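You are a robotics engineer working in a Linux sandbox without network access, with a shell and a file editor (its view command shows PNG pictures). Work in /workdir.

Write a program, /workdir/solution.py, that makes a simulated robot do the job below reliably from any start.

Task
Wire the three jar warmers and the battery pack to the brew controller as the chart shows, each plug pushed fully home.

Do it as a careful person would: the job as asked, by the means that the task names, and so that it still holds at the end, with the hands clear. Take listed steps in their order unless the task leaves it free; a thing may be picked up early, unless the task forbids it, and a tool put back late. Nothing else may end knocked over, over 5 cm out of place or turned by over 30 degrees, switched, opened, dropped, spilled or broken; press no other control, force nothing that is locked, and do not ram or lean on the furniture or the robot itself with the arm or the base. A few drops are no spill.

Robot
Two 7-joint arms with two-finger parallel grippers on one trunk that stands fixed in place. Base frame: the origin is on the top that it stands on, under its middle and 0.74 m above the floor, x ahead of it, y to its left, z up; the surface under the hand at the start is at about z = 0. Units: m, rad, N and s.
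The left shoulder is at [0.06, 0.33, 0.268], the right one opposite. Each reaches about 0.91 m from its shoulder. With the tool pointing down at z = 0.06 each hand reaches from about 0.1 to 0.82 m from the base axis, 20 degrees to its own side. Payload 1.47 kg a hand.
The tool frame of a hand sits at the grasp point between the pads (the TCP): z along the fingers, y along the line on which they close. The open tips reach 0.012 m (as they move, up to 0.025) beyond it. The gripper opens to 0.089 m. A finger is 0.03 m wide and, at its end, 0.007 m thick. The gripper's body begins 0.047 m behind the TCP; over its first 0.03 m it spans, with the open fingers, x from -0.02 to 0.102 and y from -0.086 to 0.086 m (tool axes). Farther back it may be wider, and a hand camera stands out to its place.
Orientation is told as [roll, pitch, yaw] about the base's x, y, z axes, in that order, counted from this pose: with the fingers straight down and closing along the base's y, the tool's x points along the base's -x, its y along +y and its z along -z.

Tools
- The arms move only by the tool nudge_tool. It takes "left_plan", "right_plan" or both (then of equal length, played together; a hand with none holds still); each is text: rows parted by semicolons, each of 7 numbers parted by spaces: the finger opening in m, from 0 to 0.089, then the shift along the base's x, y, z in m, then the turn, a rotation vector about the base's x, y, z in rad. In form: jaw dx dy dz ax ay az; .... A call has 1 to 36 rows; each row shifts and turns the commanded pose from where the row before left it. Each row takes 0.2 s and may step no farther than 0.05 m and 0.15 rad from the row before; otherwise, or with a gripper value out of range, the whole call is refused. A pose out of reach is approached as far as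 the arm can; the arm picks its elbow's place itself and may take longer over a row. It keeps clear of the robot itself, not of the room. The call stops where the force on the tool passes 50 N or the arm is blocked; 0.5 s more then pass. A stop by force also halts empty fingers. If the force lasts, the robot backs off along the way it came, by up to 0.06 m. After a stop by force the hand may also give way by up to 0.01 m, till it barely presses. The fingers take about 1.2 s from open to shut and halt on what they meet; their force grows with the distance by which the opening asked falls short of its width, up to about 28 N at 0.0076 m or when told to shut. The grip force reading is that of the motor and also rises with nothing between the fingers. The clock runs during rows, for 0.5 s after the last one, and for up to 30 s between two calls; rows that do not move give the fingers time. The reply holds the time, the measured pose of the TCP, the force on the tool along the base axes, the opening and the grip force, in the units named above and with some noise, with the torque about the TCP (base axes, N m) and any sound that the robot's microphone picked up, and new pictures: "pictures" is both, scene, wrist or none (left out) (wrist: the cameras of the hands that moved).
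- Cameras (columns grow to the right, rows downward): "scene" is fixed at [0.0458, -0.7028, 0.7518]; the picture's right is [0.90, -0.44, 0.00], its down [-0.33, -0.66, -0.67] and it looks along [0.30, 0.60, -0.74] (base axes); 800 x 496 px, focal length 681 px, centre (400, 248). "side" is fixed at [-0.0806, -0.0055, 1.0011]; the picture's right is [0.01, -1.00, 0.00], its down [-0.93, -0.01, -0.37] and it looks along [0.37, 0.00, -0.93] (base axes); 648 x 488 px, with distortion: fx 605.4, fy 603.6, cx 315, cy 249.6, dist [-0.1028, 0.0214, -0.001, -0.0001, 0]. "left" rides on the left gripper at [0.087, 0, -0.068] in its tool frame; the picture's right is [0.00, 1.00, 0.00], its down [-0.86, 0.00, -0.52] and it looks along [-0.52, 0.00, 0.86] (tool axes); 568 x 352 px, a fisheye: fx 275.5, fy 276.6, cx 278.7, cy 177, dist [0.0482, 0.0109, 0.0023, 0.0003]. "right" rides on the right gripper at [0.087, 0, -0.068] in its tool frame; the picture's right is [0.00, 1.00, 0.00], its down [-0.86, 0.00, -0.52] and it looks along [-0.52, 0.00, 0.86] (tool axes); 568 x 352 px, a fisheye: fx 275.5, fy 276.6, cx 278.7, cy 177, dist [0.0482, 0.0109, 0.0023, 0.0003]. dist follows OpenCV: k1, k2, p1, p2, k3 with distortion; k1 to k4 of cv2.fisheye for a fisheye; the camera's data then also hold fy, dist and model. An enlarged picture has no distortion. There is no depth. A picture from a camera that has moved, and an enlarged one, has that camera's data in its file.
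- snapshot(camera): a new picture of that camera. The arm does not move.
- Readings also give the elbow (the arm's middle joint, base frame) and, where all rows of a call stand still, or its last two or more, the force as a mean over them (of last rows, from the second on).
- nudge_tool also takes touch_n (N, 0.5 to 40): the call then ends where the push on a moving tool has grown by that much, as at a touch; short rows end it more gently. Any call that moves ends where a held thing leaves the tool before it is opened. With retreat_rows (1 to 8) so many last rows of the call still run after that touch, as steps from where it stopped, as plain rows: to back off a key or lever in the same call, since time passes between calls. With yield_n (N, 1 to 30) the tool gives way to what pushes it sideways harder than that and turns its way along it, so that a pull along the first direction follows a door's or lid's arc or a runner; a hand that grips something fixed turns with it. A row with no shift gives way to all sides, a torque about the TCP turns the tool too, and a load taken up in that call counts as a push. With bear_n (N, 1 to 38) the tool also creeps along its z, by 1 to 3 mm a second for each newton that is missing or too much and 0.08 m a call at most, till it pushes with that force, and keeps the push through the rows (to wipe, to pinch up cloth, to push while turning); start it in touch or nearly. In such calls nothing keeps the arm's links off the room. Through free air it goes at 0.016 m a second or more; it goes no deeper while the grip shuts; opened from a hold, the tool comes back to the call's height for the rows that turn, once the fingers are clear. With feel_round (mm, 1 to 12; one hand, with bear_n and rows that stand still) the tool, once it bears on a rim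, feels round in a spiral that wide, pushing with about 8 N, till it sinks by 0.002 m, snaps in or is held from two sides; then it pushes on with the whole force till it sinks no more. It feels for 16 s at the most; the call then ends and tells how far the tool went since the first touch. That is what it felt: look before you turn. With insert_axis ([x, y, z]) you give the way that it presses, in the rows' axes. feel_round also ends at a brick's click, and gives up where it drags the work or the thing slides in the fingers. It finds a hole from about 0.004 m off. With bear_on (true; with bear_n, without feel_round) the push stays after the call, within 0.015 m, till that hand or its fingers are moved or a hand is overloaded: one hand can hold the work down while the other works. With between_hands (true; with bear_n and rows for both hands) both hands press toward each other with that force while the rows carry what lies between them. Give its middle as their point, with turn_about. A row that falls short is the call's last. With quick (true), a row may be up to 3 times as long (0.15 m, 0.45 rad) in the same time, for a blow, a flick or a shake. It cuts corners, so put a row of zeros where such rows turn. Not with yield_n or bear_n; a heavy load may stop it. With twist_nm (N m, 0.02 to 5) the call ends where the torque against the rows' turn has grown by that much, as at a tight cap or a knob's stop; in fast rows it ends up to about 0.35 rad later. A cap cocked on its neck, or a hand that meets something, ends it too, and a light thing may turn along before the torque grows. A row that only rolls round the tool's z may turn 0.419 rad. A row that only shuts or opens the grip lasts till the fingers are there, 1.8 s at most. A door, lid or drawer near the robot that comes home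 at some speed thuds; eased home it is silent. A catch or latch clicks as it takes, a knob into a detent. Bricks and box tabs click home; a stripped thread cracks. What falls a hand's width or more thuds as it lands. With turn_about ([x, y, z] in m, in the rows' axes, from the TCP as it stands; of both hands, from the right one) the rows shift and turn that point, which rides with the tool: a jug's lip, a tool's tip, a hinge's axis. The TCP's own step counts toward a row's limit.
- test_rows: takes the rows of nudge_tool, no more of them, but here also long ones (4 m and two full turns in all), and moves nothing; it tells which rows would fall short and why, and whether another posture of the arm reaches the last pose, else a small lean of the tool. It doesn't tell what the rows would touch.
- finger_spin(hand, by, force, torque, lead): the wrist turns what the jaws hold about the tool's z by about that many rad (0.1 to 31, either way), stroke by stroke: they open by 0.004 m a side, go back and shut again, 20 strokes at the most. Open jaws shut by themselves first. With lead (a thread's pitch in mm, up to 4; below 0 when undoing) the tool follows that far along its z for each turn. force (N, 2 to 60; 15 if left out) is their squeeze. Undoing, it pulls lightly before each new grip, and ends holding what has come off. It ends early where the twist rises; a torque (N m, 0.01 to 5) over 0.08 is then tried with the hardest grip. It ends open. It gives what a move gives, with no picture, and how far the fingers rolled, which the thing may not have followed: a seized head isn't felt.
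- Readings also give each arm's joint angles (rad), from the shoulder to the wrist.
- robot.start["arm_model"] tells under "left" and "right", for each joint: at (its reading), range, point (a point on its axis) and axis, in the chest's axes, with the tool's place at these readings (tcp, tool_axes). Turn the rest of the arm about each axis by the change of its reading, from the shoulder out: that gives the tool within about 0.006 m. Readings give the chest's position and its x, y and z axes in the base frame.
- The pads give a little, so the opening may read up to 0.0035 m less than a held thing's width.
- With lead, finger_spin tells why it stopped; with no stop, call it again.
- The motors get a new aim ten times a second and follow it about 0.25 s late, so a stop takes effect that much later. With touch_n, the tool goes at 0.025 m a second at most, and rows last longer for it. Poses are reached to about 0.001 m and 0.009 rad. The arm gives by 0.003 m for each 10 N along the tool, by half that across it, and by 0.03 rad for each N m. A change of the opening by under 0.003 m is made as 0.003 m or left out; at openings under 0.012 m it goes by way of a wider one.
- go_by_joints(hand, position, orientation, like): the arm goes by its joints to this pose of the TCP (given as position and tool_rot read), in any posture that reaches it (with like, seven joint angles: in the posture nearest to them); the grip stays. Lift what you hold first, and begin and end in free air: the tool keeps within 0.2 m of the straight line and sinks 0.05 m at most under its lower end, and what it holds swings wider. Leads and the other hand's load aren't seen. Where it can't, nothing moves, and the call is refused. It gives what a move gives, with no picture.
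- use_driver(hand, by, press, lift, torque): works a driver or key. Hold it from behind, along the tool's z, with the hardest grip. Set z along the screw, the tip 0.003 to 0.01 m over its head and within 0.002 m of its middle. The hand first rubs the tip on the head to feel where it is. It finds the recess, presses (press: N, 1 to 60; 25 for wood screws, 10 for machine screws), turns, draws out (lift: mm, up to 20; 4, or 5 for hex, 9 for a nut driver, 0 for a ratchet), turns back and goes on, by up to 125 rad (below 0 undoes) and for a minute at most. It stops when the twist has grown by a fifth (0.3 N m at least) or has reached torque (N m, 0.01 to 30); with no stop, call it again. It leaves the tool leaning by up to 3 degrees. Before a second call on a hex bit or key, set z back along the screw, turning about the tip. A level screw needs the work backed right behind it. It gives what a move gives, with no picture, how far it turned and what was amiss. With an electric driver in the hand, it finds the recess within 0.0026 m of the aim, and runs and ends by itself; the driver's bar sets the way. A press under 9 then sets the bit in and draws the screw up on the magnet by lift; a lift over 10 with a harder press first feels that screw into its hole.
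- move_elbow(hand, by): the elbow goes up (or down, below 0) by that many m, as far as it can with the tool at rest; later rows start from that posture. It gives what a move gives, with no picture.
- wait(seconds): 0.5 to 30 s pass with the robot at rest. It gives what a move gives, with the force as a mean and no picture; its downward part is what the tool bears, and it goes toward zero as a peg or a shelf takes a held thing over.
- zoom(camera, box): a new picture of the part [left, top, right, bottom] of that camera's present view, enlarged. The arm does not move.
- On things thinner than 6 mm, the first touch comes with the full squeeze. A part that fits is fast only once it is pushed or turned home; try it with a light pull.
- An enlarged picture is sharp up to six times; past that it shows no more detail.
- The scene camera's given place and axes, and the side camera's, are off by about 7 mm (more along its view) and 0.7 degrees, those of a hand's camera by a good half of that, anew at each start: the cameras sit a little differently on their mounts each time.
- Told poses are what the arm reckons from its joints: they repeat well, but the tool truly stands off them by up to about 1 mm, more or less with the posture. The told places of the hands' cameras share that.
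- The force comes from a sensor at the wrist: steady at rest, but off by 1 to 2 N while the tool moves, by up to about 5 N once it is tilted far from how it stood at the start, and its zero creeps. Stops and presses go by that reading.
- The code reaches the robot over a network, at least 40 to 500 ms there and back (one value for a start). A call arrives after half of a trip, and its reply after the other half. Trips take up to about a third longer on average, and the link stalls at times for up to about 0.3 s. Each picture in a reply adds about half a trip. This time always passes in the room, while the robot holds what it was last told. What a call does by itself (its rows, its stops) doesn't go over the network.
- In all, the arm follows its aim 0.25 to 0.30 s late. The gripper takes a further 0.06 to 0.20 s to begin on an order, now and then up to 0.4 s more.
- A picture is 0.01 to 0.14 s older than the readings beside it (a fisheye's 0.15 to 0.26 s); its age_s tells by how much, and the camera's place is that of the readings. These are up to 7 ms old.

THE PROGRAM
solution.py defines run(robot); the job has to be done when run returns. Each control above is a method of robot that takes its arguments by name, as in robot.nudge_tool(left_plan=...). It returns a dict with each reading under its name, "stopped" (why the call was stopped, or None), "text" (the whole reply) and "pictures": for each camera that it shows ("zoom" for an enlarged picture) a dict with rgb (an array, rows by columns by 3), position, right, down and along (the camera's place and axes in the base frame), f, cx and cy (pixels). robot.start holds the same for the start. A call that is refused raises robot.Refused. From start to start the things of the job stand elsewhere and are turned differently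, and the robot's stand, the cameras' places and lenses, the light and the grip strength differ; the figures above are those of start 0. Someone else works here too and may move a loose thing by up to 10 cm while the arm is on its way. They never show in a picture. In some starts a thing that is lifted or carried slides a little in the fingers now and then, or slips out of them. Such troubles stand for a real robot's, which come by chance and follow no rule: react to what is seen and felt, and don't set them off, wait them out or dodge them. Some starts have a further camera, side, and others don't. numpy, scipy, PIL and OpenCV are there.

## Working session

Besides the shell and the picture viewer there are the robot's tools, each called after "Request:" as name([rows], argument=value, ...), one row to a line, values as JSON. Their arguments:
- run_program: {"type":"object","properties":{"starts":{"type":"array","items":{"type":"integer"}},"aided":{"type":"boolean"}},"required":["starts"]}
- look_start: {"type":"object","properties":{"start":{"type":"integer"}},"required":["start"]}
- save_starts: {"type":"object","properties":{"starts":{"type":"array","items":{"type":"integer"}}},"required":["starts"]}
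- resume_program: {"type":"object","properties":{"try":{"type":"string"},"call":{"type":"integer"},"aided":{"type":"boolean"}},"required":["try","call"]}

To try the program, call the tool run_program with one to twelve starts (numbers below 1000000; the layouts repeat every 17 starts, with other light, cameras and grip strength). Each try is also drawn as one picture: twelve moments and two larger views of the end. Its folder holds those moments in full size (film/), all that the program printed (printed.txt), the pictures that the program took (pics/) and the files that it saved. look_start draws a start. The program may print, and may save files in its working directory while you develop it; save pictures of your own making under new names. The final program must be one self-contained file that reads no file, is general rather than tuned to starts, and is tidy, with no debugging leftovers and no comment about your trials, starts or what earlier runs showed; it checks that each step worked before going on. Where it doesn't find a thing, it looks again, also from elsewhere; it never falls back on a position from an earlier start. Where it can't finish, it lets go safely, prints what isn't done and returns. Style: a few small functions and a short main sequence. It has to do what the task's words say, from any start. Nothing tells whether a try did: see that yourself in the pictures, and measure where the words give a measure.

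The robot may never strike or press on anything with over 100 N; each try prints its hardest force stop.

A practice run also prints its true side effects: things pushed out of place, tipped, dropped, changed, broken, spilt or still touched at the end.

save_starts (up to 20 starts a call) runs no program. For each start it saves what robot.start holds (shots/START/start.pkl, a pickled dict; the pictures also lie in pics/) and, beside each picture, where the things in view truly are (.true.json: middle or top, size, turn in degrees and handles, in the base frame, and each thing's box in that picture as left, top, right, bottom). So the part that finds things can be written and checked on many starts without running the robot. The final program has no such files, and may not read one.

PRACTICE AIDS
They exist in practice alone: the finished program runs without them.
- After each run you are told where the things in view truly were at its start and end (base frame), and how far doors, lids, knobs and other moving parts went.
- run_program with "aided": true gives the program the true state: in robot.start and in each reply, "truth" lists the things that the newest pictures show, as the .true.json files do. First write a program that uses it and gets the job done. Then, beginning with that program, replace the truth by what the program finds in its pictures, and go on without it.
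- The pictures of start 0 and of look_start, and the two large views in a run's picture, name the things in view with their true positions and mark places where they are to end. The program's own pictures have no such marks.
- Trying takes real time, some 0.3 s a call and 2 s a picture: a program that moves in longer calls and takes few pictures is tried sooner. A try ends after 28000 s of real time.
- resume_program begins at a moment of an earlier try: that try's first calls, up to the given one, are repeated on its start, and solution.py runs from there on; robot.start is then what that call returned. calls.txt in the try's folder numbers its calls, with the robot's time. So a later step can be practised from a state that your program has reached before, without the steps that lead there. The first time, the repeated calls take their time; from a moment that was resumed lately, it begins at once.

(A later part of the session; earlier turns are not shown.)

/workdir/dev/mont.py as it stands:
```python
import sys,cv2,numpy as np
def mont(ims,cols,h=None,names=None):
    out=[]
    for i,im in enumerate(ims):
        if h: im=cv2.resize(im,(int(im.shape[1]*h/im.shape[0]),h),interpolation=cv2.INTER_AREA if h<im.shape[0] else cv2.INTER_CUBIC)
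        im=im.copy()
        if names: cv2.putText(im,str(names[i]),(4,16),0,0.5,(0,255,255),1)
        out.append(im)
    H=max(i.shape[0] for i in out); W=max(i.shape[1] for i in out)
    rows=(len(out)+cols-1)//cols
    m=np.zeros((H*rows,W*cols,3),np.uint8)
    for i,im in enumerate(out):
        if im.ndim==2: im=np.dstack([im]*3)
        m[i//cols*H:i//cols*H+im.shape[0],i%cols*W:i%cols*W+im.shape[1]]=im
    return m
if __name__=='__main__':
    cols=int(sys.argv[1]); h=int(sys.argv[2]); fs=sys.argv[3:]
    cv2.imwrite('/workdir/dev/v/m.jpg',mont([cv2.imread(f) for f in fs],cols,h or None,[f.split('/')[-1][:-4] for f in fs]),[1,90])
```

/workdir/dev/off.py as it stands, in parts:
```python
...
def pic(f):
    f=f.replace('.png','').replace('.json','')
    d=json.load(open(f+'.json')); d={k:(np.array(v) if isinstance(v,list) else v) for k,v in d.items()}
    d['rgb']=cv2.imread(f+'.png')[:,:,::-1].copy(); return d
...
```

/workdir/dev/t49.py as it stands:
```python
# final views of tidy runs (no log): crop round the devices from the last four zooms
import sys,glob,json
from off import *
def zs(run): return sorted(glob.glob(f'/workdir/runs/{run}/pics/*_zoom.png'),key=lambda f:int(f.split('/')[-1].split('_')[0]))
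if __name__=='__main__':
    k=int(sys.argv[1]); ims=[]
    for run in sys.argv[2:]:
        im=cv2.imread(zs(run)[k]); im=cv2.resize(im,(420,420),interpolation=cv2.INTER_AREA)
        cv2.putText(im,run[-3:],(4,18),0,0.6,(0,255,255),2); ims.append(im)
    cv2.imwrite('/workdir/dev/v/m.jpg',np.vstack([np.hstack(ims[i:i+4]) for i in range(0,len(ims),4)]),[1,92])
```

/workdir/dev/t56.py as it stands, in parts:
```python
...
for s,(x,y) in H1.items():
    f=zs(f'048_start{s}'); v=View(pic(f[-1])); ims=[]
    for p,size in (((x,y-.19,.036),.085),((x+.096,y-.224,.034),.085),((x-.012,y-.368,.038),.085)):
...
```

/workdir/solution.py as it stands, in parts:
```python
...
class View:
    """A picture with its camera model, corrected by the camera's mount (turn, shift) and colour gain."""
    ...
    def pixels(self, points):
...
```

View /workdir/dev/v/plugs.jpg

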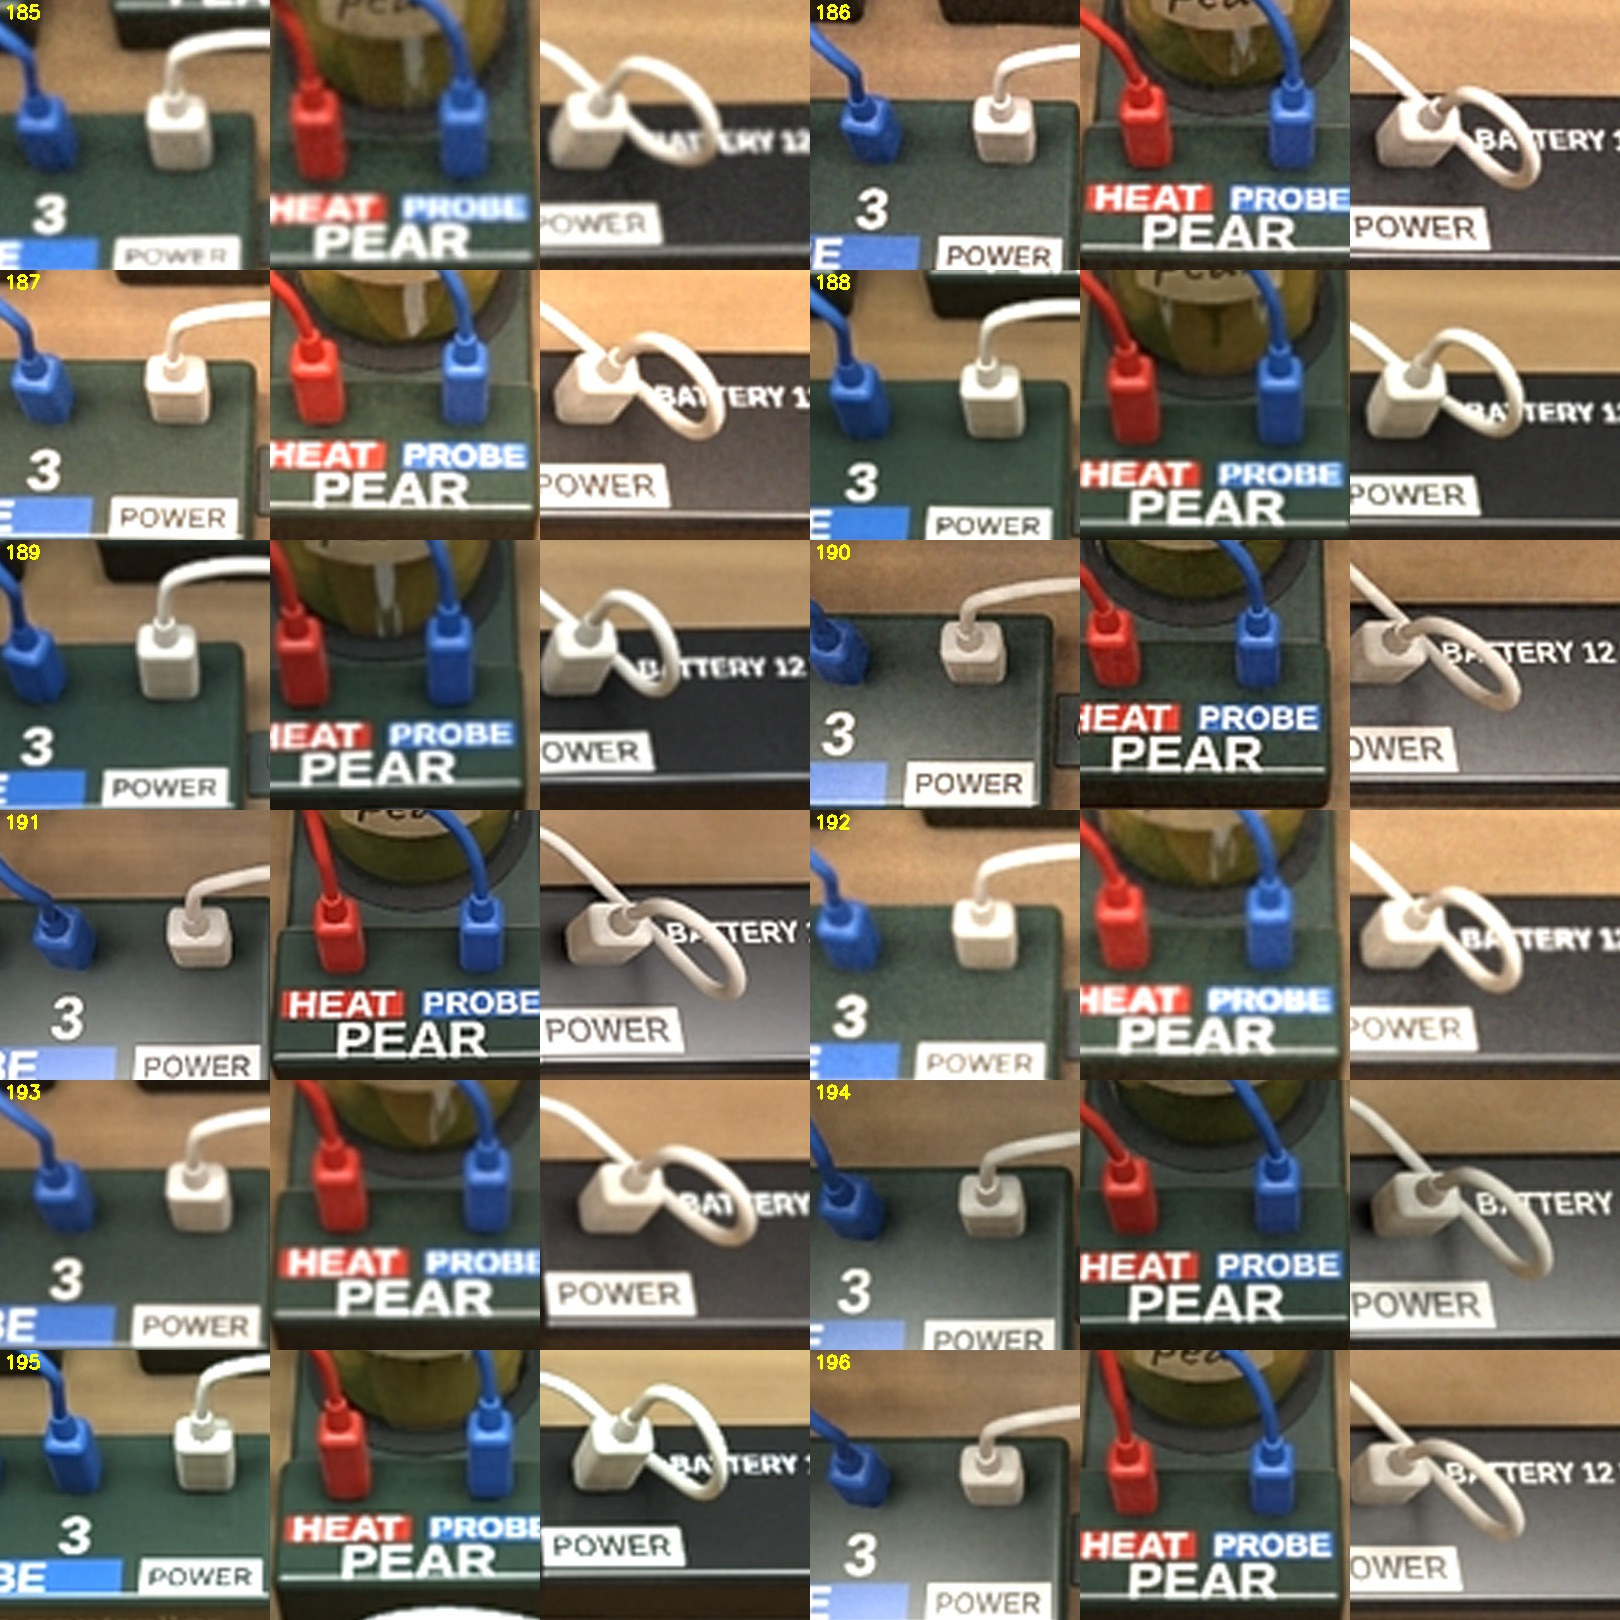

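View /workdir/dev/v/charts.jpg

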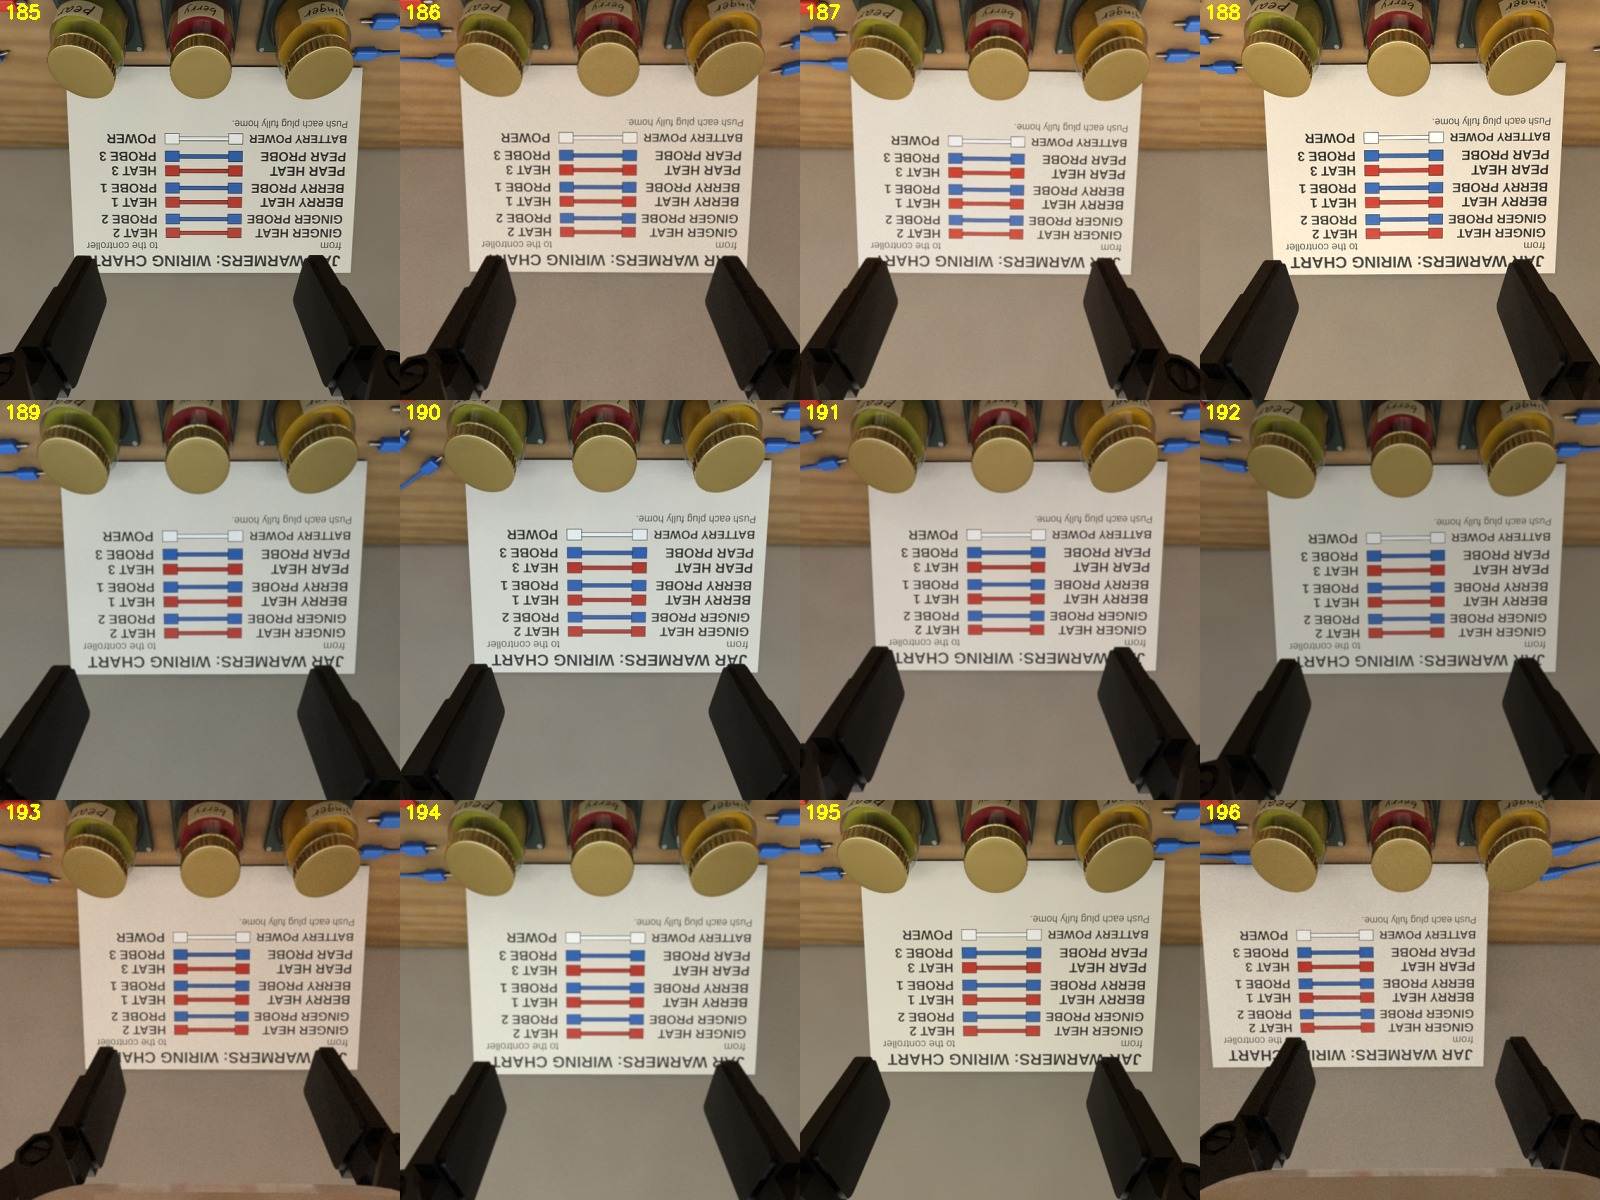

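```bash
cd /workdir/dev; cat > t57.py <<'EOF'
from off import *
from t49 import zs
rows=[]
for s in (191,194,196):
    f=zs(f'048_start{s}'); ims=[]
    for p in ((.219,-.048,.04),(.315,-.072,.036)):
        for n in (-1,-2,-3):
            v=View(pic(f[n])); p=np.array(p); c=v.pixels(p); h=.04*v.focal[0]/np.linalg.norm(p-v.origin); out=260; k=out/2/h
            ims.append(cv2.warpAffine(np.uint8(np.clip(v.rgb*1.3,0,255)),np.array([[k,0,out/2-k*c[0]],[0,k,out/2-k*c[1]]]),(out,out),flags=cv2.INTER_CUBIC)[::-1,::-1,::-1].copy())
    cv2.putText(ims[0],str(s),(4,18),0,0.6,(0,255,255),2); rows.append(np.hstack(ims))
cv2.imwrite('v/plugs.jpg',np.vstack(rows),[1,92])
EOF
python t57.py; cd ..; cmp solution.py runs/048_start185/solution.py && echo "solution.py = the one tried"; grep -n "open(\|pickle\|truth\|exec(\|/workdir\|imwrite" solution.py; grep -n "print(" solution.py; grep -n -i "trial\|earlier run\|layout\|debug" solution.py
```

```text
solution.py = the one tried
680:            print(f"Setback: {trouble}")
1341:            print(f"Setback: {trouble}")
1355:    print(f"The {wire.name} is in at both ends.")
1376:            print(f"Setback: {trouble}")
1402:            print(f"Setback: {trouble}")
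1413:        print(reason)
1443:        print(reason)
1444:    print("Not done: " + ", ".join(missing) if missing else "All seven leads are plugged in.")
```

View /workdir/dev/v/plugs.jpg

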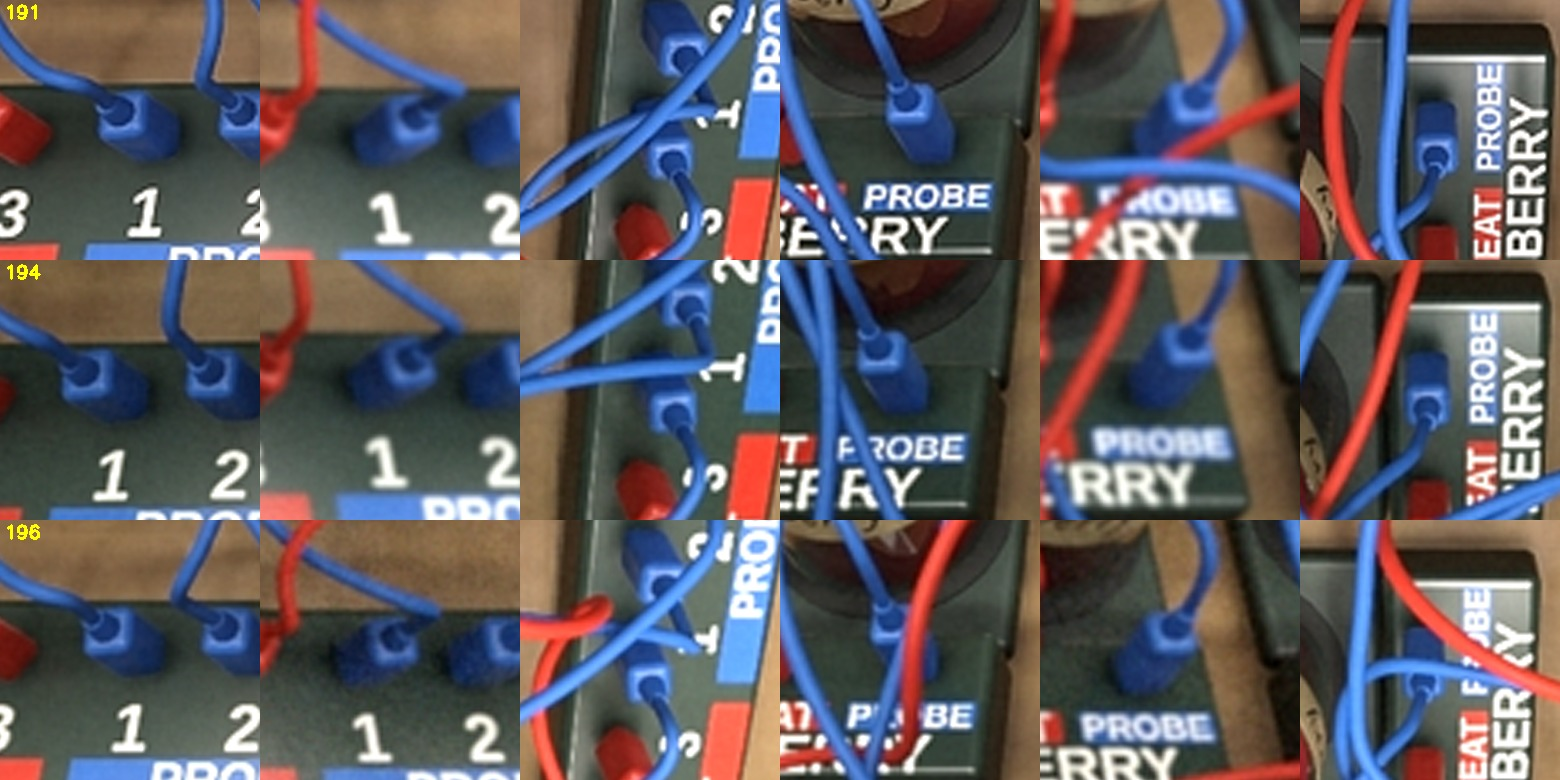

